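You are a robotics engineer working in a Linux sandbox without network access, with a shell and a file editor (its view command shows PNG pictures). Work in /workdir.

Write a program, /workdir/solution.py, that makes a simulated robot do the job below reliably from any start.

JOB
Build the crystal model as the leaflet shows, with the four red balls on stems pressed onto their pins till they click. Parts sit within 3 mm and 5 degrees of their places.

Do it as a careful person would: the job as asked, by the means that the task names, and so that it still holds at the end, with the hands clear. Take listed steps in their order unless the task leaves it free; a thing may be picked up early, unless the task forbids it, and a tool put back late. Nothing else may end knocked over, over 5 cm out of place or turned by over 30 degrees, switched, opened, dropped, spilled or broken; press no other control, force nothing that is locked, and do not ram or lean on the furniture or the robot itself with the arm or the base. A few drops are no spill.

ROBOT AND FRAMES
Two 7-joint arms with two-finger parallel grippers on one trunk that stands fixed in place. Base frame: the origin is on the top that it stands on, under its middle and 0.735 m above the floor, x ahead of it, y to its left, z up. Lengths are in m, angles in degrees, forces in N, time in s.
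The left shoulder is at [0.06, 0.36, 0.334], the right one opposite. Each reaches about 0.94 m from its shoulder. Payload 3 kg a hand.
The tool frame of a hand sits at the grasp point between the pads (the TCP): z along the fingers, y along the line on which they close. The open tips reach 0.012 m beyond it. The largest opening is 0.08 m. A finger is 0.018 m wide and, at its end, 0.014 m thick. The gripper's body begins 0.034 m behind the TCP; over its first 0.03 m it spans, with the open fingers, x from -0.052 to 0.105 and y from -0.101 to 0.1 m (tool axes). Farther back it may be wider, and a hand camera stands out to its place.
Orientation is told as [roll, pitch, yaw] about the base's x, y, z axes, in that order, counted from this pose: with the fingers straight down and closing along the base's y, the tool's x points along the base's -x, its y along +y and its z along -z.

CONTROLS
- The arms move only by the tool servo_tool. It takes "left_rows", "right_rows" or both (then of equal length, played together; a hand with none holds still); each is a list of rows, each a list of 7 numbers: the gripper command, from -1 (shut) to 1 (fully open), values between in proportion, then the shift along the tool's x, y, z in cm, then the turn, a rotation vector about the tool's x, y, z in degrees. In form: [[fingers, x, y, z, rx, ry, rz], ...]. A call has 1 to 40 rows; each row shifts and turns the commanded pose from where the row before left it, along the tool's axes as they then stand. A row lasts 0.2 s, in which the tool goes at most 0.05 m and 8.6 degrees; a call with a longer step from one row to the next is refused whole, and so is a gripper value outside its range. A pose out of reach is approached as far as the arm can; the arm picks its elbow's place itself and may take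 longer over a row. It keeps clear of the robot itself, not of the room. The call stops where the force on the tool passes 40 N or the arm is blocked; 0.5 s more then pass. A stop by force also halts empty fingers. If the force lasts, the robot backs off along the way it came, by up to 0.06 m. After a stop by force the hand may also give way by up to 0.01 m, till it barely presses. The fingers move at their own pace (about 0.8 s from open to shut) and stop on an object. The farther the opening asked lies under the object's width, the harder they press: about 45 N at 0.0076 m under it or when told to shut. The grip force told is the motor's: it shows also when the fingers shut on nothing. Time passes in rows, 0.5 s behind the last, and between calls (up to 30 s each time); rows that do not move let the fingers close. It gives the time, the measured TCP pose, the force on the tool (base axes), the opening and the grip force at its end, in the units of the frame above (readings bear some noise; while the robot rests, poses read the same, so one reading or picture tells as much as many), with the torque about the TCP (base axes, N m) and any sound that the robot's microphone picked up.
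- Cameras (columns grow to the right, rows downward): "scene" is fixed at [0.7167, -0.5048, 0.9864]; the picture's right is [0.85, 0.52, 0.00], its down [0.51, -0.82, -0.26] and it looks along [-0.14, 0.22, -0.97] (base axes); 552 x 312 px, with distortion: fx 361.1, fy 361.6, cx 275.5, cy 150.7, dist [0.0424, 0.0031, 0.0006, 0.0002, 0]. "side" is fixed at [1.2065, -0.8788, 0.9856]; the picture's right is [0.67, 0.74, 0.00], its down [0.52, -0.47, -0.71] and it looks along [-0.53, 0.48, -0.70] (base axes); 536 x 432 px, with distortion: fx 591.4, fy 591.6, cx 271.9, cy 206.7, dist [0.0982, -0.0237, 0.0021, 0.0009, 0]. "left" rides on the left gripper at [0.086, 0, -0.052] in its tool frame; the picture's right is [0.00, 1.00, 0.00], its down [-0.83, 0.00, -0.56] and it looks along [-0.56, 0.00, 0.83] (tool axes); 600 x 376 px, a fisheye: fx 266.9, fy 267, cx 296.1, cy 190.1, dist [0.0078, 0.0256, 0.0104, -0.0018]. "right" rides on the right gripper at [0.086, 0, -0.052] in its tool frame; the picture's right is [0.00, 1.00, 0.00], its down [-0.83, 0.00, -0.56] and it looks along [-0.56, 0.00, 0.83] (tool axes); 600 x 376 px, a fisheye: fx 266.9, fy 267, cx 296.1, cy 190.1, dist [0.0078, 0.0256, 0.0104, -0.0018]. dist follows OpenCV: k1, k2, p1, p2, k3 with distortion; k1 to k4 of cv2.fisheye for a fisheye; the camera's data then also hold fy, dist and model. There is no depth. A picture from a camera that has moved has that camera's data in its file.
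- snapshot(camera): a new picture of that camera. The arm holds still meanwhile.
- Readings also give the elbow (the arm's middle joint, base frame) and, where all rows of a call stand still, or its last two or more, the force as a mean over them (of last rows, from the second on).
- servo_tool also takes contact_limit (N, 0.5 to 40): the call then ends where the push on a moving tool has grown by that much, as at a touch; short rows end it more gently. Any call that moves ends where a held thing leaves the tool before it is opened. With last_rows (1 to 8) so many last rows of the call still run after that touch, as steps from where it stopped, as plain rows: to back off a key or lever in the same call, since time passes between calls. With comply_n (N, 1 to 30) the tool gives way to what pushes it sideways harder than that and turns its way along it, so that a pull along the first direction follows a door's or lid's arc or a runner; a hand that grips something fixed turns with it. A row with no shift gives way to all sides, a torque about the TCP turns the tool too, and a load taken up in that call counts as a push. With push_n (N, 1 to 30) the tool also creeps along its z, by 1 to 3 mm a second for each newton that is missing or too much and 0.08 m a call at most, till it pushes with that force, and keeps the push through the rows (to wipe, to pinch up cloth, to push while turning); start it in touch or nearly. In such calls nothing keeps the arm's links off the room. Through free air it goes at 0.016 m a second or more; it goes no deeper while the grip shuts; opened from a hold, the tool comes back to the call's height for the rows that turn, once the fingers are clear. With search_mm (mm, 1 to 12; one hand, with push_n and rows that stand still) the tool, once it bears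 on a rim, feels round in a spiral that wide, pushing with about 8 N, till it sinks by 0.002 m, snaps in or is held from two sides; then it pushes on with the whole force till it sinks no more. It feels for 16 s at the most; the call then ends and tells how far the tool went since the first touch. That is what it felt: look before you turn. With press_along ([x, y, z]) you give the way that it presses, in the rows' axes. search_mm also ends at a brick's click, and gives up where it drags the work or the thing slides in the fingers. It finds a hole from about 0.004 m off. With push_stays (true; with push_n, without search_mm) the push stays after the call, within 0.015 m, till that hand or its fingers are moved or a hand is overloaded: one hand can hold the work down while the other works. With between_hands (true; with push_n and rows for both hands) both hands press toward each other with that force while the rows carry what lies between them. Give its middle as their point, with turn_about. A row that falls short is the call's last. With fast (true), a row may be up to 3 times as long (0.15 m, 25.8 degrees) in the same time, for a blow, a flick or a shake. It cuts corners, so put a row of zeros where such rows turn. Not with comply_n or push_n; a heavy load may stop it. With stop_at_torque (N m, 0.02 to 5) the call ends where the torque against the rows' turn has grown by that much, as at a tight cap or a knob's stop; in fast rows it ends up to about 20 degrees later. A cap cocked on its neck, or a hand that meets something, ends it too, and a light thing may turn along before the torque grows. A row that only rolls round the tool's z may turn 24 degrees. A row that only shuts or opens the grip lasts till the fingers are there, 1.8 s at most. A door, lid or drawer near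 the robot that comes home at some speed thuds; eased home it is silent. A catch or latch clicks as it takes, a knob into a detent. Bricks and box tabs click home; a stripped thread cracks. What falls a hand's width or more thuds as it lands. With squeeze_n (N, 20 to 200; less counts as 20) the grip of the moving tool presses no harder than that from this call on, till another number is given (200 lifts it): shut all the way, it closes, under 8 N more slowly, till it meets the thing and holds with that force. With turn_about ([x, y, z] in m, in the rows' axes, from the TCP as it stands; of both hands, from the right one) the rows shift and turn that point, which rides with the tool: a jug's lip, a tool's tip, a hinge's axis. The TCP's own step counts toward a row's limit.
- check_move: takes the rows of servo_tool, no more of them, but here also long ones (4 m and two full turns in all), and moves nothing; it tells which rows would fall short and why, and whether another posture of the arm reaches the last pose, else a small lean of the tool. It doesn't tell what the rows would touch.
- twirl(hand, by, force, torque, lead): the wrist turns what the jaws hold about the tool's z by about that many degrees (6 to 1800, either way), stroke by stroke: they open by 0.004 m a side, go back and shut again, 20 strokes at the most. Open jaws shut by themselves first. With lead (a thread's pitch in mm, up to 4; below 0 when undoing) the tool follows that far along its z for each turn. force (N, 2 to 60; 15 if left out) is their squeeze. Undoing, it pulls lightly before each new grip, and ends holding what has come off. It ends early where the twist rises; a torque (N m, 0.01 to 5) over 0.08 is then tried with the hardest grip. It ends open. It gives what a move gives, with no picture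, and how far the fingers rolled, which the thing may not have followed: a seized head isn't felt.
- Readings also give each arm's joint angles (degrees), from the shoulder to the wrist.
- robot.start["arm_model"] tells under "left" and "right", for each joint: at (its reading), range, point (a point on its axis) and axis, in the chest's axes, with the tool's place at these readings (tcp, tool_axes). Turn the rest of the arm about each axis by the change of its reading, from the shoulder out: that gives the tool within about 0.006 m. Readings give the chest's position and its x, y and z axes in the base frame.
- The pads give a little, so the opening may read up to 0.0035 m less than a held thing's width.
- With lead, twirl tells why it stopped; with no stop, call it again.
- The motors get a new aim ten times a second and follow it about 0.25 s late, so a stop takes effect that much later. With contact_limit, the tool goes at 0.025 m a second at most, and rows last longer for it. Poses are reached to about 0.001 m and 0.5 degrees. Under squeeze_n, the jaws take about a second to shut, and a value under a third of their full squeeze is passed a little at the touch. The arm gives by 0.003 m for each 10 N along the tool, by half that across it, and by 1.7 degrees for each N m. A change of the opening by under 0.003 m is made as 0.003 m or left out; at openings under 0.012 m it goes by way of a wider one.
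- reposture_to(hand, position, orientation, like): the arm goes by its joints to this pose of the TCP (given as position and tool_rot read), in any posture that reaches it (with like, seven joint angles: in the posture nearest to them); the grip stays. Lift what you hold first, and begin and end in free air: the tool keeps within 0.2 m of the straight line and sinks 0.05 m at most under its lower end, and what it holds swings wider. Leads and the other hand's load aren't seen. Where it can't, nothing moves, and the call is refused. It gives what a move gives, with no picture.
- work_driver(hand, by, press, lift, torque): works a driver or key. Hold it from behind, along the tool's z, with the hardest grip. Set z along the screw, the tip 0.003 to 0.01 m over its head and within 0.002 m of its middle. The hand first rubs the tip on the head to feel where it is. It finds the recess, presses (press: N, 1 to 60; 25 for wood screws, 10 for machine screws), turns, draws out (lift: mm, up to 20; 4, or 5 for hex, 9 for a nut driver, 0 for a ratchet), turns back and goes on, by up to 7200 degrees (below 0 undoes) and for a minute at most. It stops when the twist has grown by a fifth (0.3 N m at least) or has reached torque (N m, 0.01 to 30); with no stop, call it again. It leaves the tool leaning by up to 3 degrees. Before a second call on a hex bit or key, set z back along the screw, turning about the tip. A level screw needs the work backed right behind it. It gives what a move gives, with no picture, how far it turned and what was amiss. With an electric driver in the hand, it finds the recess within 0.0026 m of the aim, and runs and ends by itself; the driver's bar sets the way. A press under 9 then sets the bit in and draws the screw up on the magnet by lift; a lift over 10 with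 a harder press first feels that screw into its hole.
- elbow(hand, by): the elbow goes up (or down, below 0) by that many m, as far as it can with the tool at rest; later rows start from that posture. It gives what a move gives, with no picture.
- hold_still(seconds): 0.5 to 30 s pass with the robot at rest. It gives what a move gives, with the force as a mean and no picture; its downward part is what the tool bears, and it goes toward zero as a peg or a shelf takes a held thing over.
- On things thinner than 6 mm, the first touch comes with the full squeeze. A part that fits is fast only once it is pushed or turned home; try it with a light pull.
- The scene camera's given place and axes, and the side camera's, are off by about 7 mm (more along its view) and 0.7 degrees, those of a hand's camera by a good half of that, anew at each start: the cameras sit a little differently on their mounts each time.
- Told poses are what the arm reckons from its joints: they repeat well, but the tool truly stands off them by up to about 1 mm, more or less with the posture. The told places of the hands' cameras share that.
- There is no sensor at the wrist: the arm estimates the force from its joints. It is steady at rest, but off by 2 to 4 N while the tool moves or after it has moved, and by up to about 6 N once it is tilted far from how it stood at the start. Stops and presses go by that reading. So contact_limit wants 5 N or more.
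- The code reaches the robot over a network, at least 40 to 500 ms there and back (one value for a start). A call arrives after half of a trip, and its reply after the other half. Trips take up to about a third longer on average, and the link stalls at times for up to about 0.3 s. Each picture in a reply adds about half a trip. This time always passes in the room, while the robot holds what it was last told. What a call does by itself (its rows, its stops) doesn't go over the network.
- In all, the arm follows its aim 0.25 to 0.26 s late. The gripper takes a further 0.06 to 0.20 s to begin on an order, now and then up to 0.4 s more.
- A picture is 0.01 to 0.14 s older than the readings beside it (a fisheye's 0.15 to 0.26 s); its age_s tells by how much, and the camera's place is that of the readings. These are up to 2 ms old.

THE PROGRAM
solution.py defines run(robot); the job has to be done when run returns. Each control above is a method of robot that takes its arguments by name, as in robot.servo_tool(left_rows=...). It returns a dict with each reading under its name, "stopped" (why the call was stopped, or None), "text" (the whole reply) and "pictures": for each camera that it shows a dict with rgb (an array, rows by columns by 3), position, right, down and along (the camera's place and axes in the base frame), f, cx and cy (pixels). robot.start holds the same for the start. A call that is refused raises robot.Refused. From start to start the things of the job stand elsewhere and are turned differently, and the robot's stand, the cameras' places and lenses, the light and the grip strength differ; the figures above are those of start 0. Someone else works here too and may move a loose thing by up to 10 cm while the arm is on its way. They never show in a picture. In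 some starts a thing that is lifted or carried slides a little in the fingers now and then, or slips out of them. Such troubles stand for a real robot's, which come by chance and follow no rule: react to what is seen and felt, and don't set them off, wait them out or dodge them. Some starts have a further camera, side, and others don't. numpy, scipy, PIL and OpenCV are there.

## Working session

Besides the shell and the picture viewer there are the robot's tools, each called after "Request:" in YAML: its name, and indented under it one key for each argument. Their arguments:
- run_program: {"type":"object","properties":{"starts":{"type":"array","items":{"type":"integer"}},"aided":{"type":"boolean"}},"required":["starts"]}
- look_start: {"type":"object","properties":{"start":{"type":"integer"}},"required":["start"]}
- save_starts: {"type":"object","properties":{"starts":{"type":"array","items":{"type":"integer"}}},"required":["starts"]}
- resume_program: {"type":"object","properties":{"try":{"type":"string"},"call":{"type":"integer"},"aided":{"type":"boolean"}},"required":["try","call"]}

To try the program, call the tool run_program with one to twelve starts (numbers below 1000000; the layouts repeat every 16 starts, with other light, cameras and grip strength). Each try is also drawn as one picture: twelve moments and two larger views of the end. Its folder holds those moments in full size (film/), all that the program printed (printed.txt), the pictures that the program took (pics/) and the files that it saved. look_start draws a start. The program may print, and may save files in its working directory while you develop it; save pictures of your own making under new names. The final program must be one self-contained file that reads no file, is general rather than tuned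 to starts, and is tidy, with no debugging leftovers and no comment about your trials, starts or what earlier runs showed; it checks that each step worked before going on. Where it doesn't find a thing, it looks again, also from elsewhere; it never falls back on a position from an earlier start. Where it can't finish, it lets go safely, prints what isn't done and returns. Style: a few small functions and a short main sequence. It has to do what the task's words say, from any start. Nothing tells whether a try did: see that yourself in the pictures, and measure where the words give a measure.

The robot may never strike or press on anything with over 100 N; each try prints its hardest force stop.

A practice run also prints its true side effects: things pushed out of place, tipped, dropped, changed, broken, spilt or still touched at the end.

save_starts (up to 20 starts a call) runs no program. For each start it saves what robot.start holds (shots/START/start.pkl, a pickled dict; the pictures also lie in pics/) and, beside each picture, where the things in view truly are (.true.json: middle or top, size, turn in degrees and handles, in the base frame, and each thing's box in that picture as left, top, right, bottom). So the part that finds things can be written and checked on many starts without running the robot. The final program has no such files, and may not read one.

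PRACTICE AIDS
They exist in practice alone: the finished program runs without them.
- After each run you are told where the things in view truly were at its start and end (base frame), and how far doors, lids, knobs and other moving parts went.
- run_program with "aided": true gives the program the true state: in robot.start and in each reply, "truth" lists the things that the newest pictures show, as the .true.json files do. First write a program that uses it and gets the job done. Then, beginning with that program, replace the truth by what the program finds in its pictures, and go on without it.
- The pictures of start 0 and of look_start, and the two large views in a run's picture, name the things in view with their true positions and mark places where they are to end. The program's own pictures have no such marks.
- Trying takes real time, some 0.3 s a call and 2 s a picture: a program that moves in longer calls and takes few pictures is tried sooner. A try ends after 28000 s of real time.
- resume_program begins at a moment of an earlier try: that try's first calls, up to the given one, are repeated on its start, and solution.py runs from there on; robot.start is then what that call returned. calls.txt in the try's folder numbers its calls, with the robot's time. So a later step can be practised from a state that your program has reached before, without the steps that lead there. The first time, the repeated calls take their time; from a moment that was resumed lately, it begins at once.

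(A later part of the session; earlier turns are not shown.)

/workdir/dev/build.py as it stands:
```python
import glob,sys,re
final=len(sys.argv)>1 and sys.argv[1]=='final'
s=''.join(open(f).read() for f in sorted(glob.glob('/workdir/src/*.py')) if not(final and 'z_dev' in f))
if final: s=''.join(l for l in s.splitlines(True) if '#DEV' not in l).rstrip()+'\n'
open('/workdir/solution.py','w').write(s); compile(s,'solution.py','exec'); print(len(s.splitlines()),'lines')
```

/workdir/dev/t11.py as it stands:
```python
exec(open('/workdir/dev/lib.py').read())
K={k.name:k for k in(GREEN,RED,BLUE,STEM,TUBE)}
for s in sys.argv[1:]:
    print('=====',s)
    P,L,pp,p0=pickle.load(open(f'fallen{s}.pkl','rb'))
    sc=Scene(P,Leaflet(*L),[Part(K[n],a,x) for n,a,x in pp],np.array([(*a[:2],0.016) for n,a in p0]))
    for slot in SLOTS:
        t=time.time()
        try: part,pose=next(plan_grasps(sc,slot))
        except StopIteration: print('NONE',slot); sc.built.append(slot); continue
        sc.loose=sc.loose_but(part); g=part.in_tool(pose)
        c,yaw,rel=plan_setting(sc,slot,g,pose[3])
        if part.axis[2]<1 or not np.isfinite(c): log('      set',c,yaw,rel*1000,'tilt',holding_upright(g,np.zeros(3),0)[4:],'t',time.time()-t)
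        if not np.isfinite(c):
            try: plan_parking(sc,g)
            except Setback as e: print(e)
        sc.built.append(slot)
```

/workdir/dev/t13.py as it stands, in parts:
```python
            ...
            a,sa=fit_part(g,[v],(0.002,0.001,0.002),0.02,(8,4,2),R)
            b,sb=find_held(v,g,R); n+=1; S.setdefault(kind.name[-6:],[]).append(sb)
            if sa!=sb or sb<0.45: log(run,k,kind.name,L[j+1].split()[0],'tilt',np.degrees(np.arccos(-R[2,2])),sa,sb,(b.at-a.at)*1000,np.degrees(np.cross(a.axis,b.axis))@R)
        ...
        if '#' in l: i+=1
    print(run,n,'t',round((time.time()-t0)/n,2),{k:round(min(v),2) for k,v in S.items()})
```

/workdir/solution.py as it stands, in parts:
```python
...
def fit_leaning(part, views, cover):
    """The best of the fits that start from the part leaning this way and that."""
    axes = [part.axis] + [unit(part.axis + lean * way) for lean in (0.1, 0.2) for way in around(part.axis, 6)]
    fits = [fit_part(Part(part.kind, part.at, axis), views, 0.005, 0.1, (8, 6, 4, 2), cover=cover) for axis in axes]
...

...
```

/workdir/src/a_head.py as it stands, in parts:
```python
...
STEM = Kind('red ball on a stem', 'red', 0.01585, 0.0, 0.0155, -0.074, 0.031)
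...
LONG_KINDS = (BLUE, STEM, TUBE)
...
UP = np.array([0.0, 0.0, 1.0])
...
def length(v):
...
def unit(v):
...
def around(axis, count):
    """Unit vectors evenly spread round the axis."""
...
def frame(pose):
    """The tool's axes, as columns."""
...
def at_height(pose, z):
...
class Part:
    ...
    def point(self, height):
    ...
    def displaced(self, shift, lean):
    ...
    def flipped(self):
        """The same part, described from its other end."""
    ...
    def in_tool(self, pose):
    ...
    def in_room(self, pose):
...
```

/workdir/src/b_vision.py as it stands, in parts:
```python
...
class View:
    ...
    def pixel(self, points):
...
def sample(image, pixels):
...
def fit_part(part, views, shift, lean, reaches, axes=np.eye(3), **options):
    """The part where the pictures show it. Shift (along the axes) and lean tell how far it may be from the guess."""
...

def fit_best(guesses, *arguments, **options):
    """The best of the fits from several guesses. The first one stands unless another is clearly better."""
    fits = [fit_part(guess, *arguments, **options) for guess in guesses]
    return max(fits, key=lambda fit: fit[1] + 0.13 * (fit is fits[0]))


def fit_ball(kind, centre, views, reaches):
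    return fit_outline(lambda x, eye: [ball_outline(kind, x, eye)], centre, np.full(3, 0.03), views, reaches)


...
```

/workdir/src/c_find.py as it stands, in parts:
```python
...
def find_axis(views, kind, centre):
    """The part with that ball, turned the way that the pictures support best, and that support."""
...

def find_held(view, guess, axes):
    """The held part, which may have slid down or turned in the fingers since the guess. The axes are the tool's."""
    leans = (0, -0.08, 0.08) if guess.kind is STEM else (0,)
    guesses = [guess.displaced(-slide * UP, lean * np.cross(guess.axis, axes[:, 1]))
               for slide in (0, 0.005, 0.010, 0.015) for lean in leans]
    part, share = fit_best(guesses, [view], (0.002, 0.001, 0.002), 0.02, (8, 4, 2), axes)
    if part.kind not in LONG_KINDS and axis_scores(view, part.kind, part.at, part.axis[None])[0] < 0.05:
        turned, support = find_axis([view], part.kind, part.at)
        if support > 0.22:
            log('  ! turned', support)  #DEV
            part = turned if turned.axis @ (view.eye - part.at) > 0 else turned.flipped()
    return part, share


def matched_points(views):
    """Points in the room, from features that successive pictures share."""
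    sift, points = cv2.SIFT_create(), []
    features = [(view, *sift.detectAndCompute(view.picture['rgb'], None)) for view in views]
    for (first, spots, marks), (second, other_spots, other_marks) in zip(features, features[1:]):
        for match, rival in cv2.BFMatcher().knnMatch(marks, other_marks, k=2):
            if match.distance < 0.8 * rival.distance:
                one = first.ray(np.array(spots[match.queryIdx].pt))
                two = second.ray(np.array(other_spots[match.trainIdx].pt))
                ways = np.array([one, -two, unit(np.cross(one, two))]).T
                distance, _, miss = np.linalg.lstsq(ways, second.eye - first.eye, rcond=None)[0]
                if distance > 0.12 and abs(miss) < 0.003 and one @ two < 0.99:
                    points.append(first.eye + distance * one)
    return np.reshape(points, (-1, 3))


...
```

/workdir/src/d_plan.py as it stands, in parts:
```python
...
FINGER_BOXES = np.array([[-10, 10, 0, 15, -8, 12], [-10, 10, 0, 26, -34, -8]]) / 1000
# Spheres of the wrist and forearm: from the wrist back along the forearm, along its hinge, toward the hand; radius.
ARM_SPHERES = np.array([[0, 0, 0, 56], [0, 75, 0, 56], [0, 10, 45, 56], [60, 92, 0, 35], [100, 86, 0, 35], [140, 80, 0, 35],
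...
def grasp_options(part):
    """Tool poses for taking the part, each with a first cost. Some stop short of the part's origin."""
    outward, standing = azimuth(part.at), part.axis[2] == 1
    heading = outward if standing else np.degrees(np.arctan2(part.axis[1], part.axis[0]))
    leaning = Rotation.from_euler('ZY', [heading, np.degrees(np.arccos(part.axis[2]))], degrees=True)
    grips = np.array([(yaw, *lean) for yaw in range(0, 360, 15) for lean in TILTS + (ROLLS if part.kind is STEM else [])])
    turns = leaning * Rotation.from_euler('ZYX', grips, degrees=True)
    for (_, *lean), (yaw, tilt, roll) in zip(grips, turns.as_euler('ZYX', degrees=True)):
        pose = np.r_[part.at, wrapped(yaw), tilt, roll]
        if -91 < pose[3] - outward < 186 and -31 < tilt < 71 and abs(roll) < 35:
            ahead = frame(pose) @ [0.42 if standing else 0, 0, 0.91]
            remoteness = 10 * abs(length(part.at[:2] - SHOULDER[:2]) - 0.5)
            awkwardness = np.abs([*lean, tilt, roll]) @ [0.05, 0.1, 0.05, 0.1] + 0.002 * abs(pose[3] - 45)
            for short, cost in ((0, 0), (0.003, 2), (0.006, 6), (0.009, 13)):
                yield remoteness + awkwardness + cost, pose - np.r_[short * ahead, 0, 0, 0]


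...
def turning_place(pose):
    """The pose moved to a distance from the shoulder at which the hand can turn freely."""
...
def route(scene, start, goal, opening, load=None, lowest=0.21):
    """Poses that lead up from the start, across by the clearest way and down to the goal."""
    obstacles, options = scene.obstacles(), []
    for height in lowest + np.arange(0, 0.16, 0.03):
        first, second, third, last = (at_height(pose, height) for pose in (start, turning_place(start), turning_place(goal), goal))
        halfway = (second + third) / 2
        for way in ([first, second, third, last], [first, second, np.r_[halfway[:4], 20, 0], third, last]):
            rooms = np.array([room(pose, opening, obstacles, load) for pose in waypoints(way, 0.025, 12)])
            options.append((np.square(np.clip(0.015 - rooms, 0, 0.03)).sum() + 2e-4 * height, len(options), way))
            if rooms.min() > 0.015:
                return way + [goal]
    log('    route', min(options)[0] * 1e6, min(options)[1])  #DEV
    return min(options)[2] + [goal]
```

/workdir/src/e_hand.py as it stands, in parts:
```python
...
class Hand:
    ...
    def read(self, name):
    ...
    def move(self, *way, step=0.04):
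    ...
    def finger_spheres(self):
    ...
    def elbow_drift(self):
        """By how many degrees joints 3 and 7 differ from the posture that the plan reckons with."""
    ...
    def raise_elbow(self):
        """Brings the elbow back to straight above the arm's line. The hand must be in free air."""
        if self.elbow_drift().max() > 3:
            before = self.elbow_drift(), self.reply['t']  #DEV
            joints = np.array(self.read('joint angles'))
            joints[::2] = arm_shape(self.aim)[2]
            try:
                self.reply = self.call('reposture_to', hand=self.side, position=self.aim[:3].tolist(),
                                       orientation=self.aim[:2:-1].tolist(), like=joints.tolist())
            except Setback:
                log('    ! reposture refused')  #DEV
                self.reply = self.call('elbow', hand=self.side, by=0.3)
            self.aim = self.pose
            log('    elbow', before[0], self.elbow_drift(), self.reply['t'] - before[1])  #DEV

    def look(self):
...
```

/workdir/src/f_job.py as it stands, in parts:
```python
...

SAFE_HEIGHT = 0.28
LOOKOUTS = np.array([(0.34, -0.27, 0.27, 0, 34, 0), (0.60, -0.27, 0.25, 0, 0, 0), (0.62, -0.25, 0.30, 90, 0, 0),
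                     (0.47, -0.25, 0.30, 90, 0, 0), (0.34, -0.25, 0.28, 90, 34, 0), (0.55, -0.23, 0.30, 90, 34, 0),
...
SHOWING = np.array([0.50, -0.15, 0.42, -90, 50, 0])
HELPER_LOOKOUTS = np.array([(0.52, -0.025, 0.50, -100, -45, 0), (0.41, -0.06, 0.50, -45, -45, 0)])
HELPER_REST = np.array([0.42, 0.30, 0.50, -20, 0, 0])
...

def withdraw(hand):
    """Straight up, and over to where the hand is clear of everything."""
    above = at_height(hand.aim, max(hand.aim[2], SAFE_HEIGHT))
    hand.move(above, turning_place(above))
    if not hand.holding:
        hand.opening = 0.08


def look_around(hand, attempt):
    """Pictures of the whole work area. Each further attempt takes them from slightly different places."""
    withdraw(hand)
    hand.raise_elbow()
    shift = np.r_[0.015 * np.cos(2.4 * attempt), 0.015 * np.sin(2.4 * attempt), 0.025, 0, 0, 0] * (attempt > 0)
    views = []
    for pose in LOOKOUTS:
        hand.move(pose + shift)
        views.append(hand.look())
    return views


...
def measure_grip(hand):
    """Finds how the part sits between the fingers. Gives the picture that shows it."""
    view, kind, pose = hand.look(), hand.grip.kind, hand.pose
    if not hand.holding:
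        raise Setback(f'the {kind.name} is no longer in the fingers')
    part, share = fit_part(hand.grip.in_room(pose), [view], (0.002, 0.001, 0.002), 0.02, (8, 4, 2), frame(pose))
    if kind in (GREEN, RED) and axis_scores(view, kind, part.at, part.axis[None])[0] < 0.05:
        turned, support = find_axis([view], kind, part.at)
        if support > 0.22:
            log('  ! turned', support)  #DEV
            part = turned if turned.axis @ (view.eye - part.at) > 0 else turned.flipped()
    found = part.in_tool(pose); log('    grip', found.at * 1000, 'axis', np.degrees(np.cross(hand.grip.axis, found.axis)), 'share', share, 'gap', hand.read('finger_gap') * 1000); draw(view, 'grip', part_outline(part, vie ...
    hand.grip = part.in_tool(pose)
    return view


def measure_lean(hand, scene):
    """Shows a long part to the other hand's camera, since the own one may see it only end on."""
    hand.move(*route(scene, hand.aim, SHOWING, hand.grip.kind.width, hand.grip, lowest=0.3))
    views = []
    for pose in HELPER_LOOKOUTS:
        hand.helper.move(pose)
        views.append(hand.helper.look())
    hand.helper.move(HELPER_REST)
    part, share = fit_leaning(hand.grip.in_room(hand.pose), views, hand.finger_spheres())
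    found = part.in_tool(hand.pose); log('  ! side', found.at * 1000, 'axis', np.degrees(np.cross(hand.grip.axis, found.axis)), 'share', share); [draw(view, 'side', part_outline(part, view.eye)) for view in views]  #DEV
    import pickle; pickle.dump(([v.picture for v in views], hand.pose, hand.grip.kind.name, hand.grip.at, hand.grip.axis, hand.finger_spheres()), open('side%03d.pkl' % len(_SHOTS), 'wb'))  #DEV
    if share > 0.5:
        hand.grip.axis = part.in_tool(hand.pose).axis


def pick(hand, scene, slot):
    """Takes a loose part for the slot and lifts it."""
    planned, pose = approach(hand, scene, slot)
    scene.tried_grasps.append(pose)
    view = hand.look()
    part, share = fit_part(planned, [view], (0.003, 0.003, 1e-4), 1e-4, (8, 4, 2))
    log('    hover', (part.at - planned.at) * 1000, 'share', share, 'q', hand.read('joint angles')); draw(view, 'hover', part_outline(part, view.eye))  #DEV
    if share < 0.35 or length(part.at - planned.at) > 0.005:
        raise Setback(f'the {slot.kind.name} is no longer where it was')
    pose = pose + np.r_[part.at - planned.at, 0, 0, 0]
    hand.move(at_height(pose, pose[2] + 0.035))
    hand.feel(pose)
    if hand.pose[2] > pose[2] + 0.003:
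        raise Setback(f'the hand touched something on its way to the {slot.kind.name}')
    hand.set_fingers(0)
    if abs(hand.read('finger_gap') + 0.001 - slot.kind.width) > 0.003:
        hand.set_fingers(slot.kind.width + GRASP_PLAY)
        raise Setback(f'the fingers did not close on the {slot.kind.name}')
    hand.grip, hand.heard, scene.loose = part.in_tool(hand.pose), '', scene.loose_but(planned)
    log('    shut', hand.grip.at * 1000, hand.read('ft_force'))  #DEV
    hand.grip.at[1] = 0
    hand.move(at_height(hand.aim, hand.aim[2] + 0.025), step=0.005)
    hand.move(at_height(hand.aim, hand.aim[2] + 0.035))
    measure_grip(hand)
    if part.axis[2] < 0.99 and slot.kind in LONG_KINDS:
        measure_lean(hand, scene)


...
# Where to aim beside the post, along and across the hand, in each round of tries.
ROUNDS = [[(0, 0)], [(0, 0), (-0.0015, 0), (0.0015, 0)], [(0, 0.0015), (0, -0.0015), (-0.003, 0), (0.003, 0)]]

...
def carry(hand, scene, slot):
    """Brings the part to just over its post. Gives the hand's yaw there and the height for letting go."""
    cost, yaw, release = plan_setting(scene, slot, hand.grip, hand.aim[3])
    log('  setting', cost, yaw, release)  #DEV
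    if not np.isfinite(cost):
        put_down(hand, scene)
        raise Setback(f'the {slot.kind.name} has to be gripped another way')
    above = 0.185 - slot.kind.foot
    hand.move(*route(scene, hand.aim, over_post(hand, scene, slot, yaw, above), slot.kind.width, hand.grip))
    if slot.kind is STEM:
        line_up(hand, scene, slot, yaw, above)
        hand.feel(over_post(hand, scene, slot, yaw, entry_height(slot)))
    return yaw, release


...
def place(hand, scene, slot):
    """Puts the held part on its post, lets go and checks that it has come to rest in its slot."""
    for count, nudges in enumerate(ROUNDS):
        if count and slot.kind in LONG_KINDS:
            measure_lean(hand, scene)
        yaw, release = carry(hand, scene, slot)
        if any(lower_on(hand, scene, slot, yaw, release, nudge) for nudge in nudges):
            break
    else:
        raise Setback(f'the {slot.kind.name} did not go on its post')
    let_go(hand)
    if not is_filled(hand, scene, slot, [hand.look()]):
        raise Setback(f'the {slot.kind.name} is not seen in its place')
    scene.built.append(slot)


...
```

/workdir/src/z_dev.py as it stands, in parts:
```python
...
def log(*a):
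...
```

View /workdir/tmp/m.png

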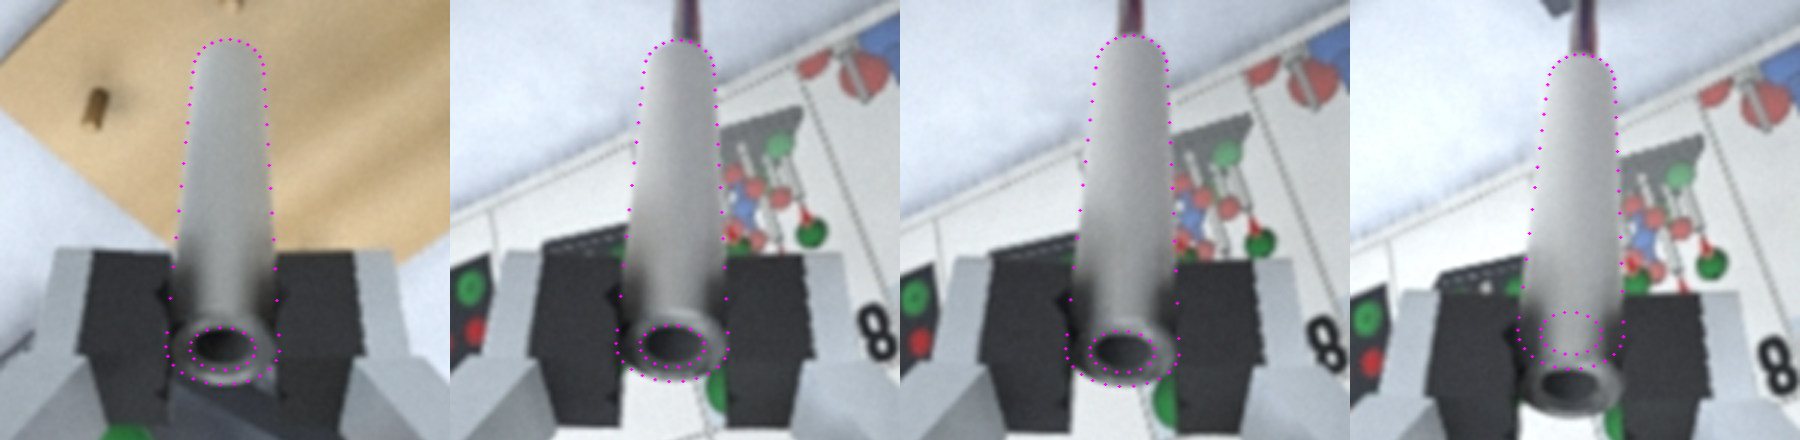

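```bash
cd /workdir && python3 - <<'E'
def sub(p,a,b):
    s=open(p).read(); assert a in s,(p,a); open(p,'w').write(s.replace(a,b))
s=open('/workdir/src/b_vision.py').read()
sub('/workdir/src/b_vision.py',s[s.index('def fit_best'):s.index('def fit_ball(')],'')
s=open('/workdir/src/c_find.py').read()
sub('/workdir/src/c_find.py',s[s.index('def find_held'):s.index('def matched_points')],'''def shows_bore(view, part):
    """Whether the part's top is darker in its middle than on its rim."""
    rings = part.point(part.kind.top) + np.multiply.outer([0.002, 0.0055], around(part.axis, 8))
    middle, rim = sample(view.rgb.max(-1), view.pixel(rings))
    return np.median(middle) < 0.75 * np.percentile(rim, 25)


def find_held(view, guess, axes):
    """The held part, which may have slid down or turned in the fingers since the guess. The axes are the tool's."""
    leans = np.outer((0, -0.08, 0.08) if guess.kind is STEM else 0, np.cross(guess.axis, axes[:, 1]))
    fits = [fit_part(guess.displaced(-slide * UP, lean), [view], (0.002, 0.001, 0.002), 0.02, (8, 4, 2), axes)
            for slide in (0, 0.005, 0.010, 0.015) for lean in leans]
    part, share = max(fits, key=lambda fit: fit[1] + 0.3 * shows_bore(view, fit[0]) + 0.15 * (fit is fits[0]))
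    if part is not fits[0][0]: log('  ! slid', (part.at - guess.at) * 1000, fits[0][1], share)  #DEV
    if part.kind not in LONG_KINDS and not shows_bore(view, part):
        turned, support = find_axis([view], part.kind, part.at)
        if support > 0.22:
            log('  ! turned', support)  #DEV
            part = turned if turned.axis @ (view.eye - part.at) > 0 else turned.flipped()
    return part, share


def find_lean(views, guess, cover):
    """The held part as another camera sees it, and the share of its outline that fits."""
    leans = np.vstack([np.zeros(3), 0.08 * around(guess.axis, 6), 0.18 * around(guess.axis, 8)])
    return max((fit_part(guess.displaced(0, lean), views, 0.004, 0.1, (8, 4, 3, 2), cover=cover) for lean in leans),
               key=lambda fit: fit[1])


''')
f='/workdir/src/f_job.py'
s=open(f).read()
sub(f,s[s.index("    part, share = fit_part(hand.grip.in_room(pose), [view]"):s.index("    found = part.in_tool(pose); log('    grip'")],"    part, share = find_held(view, hand.grip.in_room(pose), frame(pose))\n")
sub(f,"fit_leaning(hand.grip.in_room(hand.pose), views, hand.finger_spheres())","find_lean(views, hand.grip.in_room(hand.pose), hand.finger_spheres())")
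sub(f,'''    """Shows a long part to the other hand's camera, since the own one may see it only end on."""
''','''    """Shows a long part to the other hand's camera if the own one sees it only end on."""
    if hand.grip.kind not in LONG_KINDS or unit(CAMERA_SEAT - hand.grip.at) @ hand.grip.axis < 0.93:
        return
''')
sub(f,'''        hand.grip.axis = part.in_tool(hand.pose).axis
''','''        hand.grip.axis = part.in_tool(hand.pose).axis
    withdraw(hand)
''')
sub(f,"if part.axis[2] < 0.99 and slot.kind in LONG_KINDS:","if part.axis[2] < 0.99:")
sub(f,"if count and slot.kind in LONG_KINDS:","if count:")
sub(f,"SAFE_HEIGHT = 0.28\n","REST = np.array([0.52, -0.30, 0.33, 30, 0, 0])\n")
sub(f,"HELPER_LOOKOUTS = np.array([(0.52, -0.025, 0.50, -100, -45, 0), (0.41, -0.06, 0.50, -45, -45, 0)])","HELPER_LOOKOUTS = np.array([(0.52, -0.025, 0.50, -100, -45, 0), (0.46, -0.03, 0.50, -70, -45, 0),\n                            (0.40, -0.07, 0.50, -40, -45, 0)])")
sub(f,'''    above = at_height(hand.aim, max(hand.aim[2], SAFE_HEIGHT))
    hand.move(above, turning_place(above))
    if not hand.holding:
        hand.opening = 0.08
''','''    above = at_height(hand.aim, max(hand.aim[2], REST[2]))
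    hand.move(above, turning_place(above), REST)
    if not hand.holding:
        hand.opening = 0.08
    hand.raise_elbow()
''')
sub(f,"    withdraw(hand)\n    hand.raise_elbow()\n    shift","    withdraw(hand)\n    shift")
sub(f,"        views.append(hand.look())\n    return views","        views.append(hand.look())\n    withdraw(hand)\n    return views")
sub(f,"above = 0.185 - slot.kind.foot","above = 0.19 - slot.kind.foot")
sub(f,"ROUNDS = [[(0, 0)], [(0, 0), (-0.0015, 0), (0.0015, 0)], [(0, 0.0015), (0, -0.0015), (-0.003, 0), (0.003, 0)]]",
"ROUNDS = 0.0015 * np.array([[(0, 0), (-1, 0)], [(0, 0), (1, 0)], [(0, 1), (0, -1)], [(-2, 0), (2, 0)]])")
sub(f,"        if count:\n","        if count % 2:\n")
sub('/workdir/src/d_plan.py',"# Spheres of the wrist","CAMERA_SEAT = np.array([0.086, 0, -0.052])\n# Spheres of the wrist")
sub('/workdir/src/d_plan.py',"np.clip(0.015 - rooms, 0, 0.03)","np.clip(0.018 - rooms, 0, 0.03)")
sub('/workdir/src/d_plan.py',"if rooms.min() > 0.015:","if rooms.min() > 0.018:")
e='/workdir/src/e_hand.py'
sub(e,"        if self.elbow_drift().max() > 3:\n","        for _ in range(3):\n            if self.elbow_drift().max() < 4:\n                return\n")
sub('/workdir/src/d_plan.py',"    turns = leaning * Rotation.from_euler('ZYX', grips, degrees=True)\n    for (_, *lean), (yaw, tilt, roll) in zip(grips, turns.as_euler('ZYX', degrees=True)):\n",
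"    for (_, *lean), turn in zip(grips, (leaning * Rotation.from_euler('ZYX', grips, degrees=True)).as_matrix()):\n        yaw, tilt, roll = np.degrees(np.arctan2([turn[1, 0], -turn[2, 0], turn[2, 1]], [turn[0, 0], length(turn[2, 1:]), turn[2, 2]]))\n")
E
sed -i 's/S.setdefault(kind.name\[-6:\],\[\]).append(sb)/S.setdefault(kind.name[:5]+kind.name[-1],[]).append(bool(shows_bore(v,b)))/; s/{k:round(min(v),2) for k,v in S.items()}/{k:f"{sum(v)}\/{len(v)}" for k,v in S.items()}/' dev/t13.py
python3 dev/t13.py 011_start{16,17,18,19,20} 2>&1 | grep -v calib > tmp/a.log & python3 dev/t13.py 011_start{21,22,23,30,31} 2>&1 | grep -v calib > tmp/b.log; wait; cat tmp/a.log tmp/b.log | cut -c1-170
```

```text
011_start16 42 t 0.89 {'red bl': '4/4', 'greenl': '16/16', 'blue l': '2/2', 'red bm': '0/12', 'spacee': '8/8'}
011_start17 44 t 1.01 {'red bl': '4/4', 'greenl': '18/18', 'blue l': '2/2', 'red bm': '1/12', 'spacee': '8/8'}
011_start18 44 t 1.01 {'red bl': '6/6', 'greenl': '16/16', 'blue l': '2/2', 'red bm': '0/12', 'spacee': '8/8'}
011_start19 43 t 1.04 {'red bl': '4/4', 'greenl': '17/17', 'blue l': '2/2', 'red bm': '0/12', 'spacee': '8/8'}
011_start20 42 t 1.05 {'red bl': '4/4', 'greenl': '16/16', 'blue l': '2/2', 'red bm': '0/12', 'spacee': '8/8'}
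011_start21 42 t 0.9 {'red bl': '4/4', 'greenl': '16/16', 'blue l': '2/2', 'red bm': '0/12', 'spacee': '8/8'}
011_start22 29 t 1.28 {'red bl': '2/2', 'greenl': '8/8', 'blue l': '2/2', 'red bm': '0/17'}
011_start23 44 t 1.01 {'red bl': '6/6', 'greenl': '16/16', 'blue l': '2/2', 'red bm': '0/12', 'spacee': '8/8'}
011_start30 44 t 1.01 {'red bl': '6/6', 'greenl': '15/16', 'blue l': '2/2', 'red bm': '0/12', 'spacee': '8/8'}
  ! slid [0.02 0.18 -15.4] 0.328 0.75
011_start31 11 spacer tube #40 tilt 9.77 0.328 0.75 [0.62 0.64 -14.8] [0.16 -0.38 0.03]
  ! slid [0.10 0.32 -9.2] 0.469 0.672
011_start31 11 spacer tube #43 tilt 9.31 0.469 0.672 [0.03 0.29 -9.1] [0.01 -0.08 0.00]
011_start31 42 t 1.01 {'red bl': '4/4', 'greenl': '13/14', 'blue l': '2/2', 'red bm': '0/12', 'spacee': '9/10'}
```

```bash
cd /workdir && sed -i 's/0.15 \* (fit is fits\[0\])/0.22 * (fit is fits[0])/' src/c_find.py && python3 dev/build.py && python3 dev/t11.py 43 2>&1 | head -5 | cut -c1-150; cat > dev/anom.py <<'E'
import sys,glob,re
for d in sorted(glob.glob(f'/workdir/runs/{sys.argv[1]}_start*')):
    if len(sys.argv)>2 and d.split('start')[-1] not in sys.argv[2:]: continue
    L=[l.rstrip() for l in open(d+'/log.txt')]
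    print('=====',d.split('/')[-1],'slots',sum(l.startswith('==') for l in L),L[-1][:40],'|',' '.join(open(d+'/printed.txt').read().split())[-150:] if 'Not done' in open(d+'/printed.txt').read() or 'Trace' in open(d+'/printed.txt').read() else '')
    head='';plan='';last=None;num='';miss=0
    for l in L:
        flag=False
        if '#' in l: num=l.split()[0]; continue
        if l.startswith('=='): head=' '.join(l.split()[1:3])+' t='+l.split()[-1]; continue
        f=[float(x) for x in re.findall(r'-?\d+\.?\d*(?:e-?\d+)?',l)]
        t=l.split()[0]
        if t=='plan': plan=l[:l.index('cost')][6:]; last=None
        if t=='hover' and (max(map(abs,f[:2]))>2.5 or f[3]<0.45): flag=True; l=l[:l.index(' q ')]
        if t=='grip':
            if (last and max(abs(a-b) for a,b in zip(last,f[:3]))>2.6) or max(map(abs,f[3:6]))>2 or f[6]<0.42: flag=True
            last=f[:3]
        if t=='shut': last=f[:3]
        if t=='down' and f[0]>f[1]+4.5: flag=True; l=l[:l.index('[')]
        if t=='move' and not ('None None' in l and 80<f[2]<110) and 'None snap' not in l and 'None thud' not in l and 'force on the tool changed' not in l: flag=True; l=re.sub(r'miss.*?\] \[.*?\]','',l)
        if t=='drift' and f[1]>6: flag=True
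        if t=='filled' and 0.4<f[0]<0.55: flag=True
        if t=='plate' and 'share' in l and f[-1]<0.45: flag=True
        if t in('short:','!'): flag=True
        if flag:
            if head: print(head,plan); head=''
            print('  ',num,l.strip().replace('(right hand): ','')[:150])
E
```

```text
1293 lines
===== 43
  plan red ball [771.3 -173.3 21.5] [44.7 -0.0 0.0] short 3.01 cost 8.66 room 7.23 
  plan green ball [734.4 -188.6 27.0] [-0.74 -0.0 0.0] short 0 cost 5.29 room 10 
  plan green ball [781.7 -245.0 27.0] [54.1 -0.0 0.0] short 0 cost 5.57 room 10 
  plan green ball [792.0 -316.2 27.0] [48.4 -0.0 0.0] short 0 cost 5.58 room 10 
```

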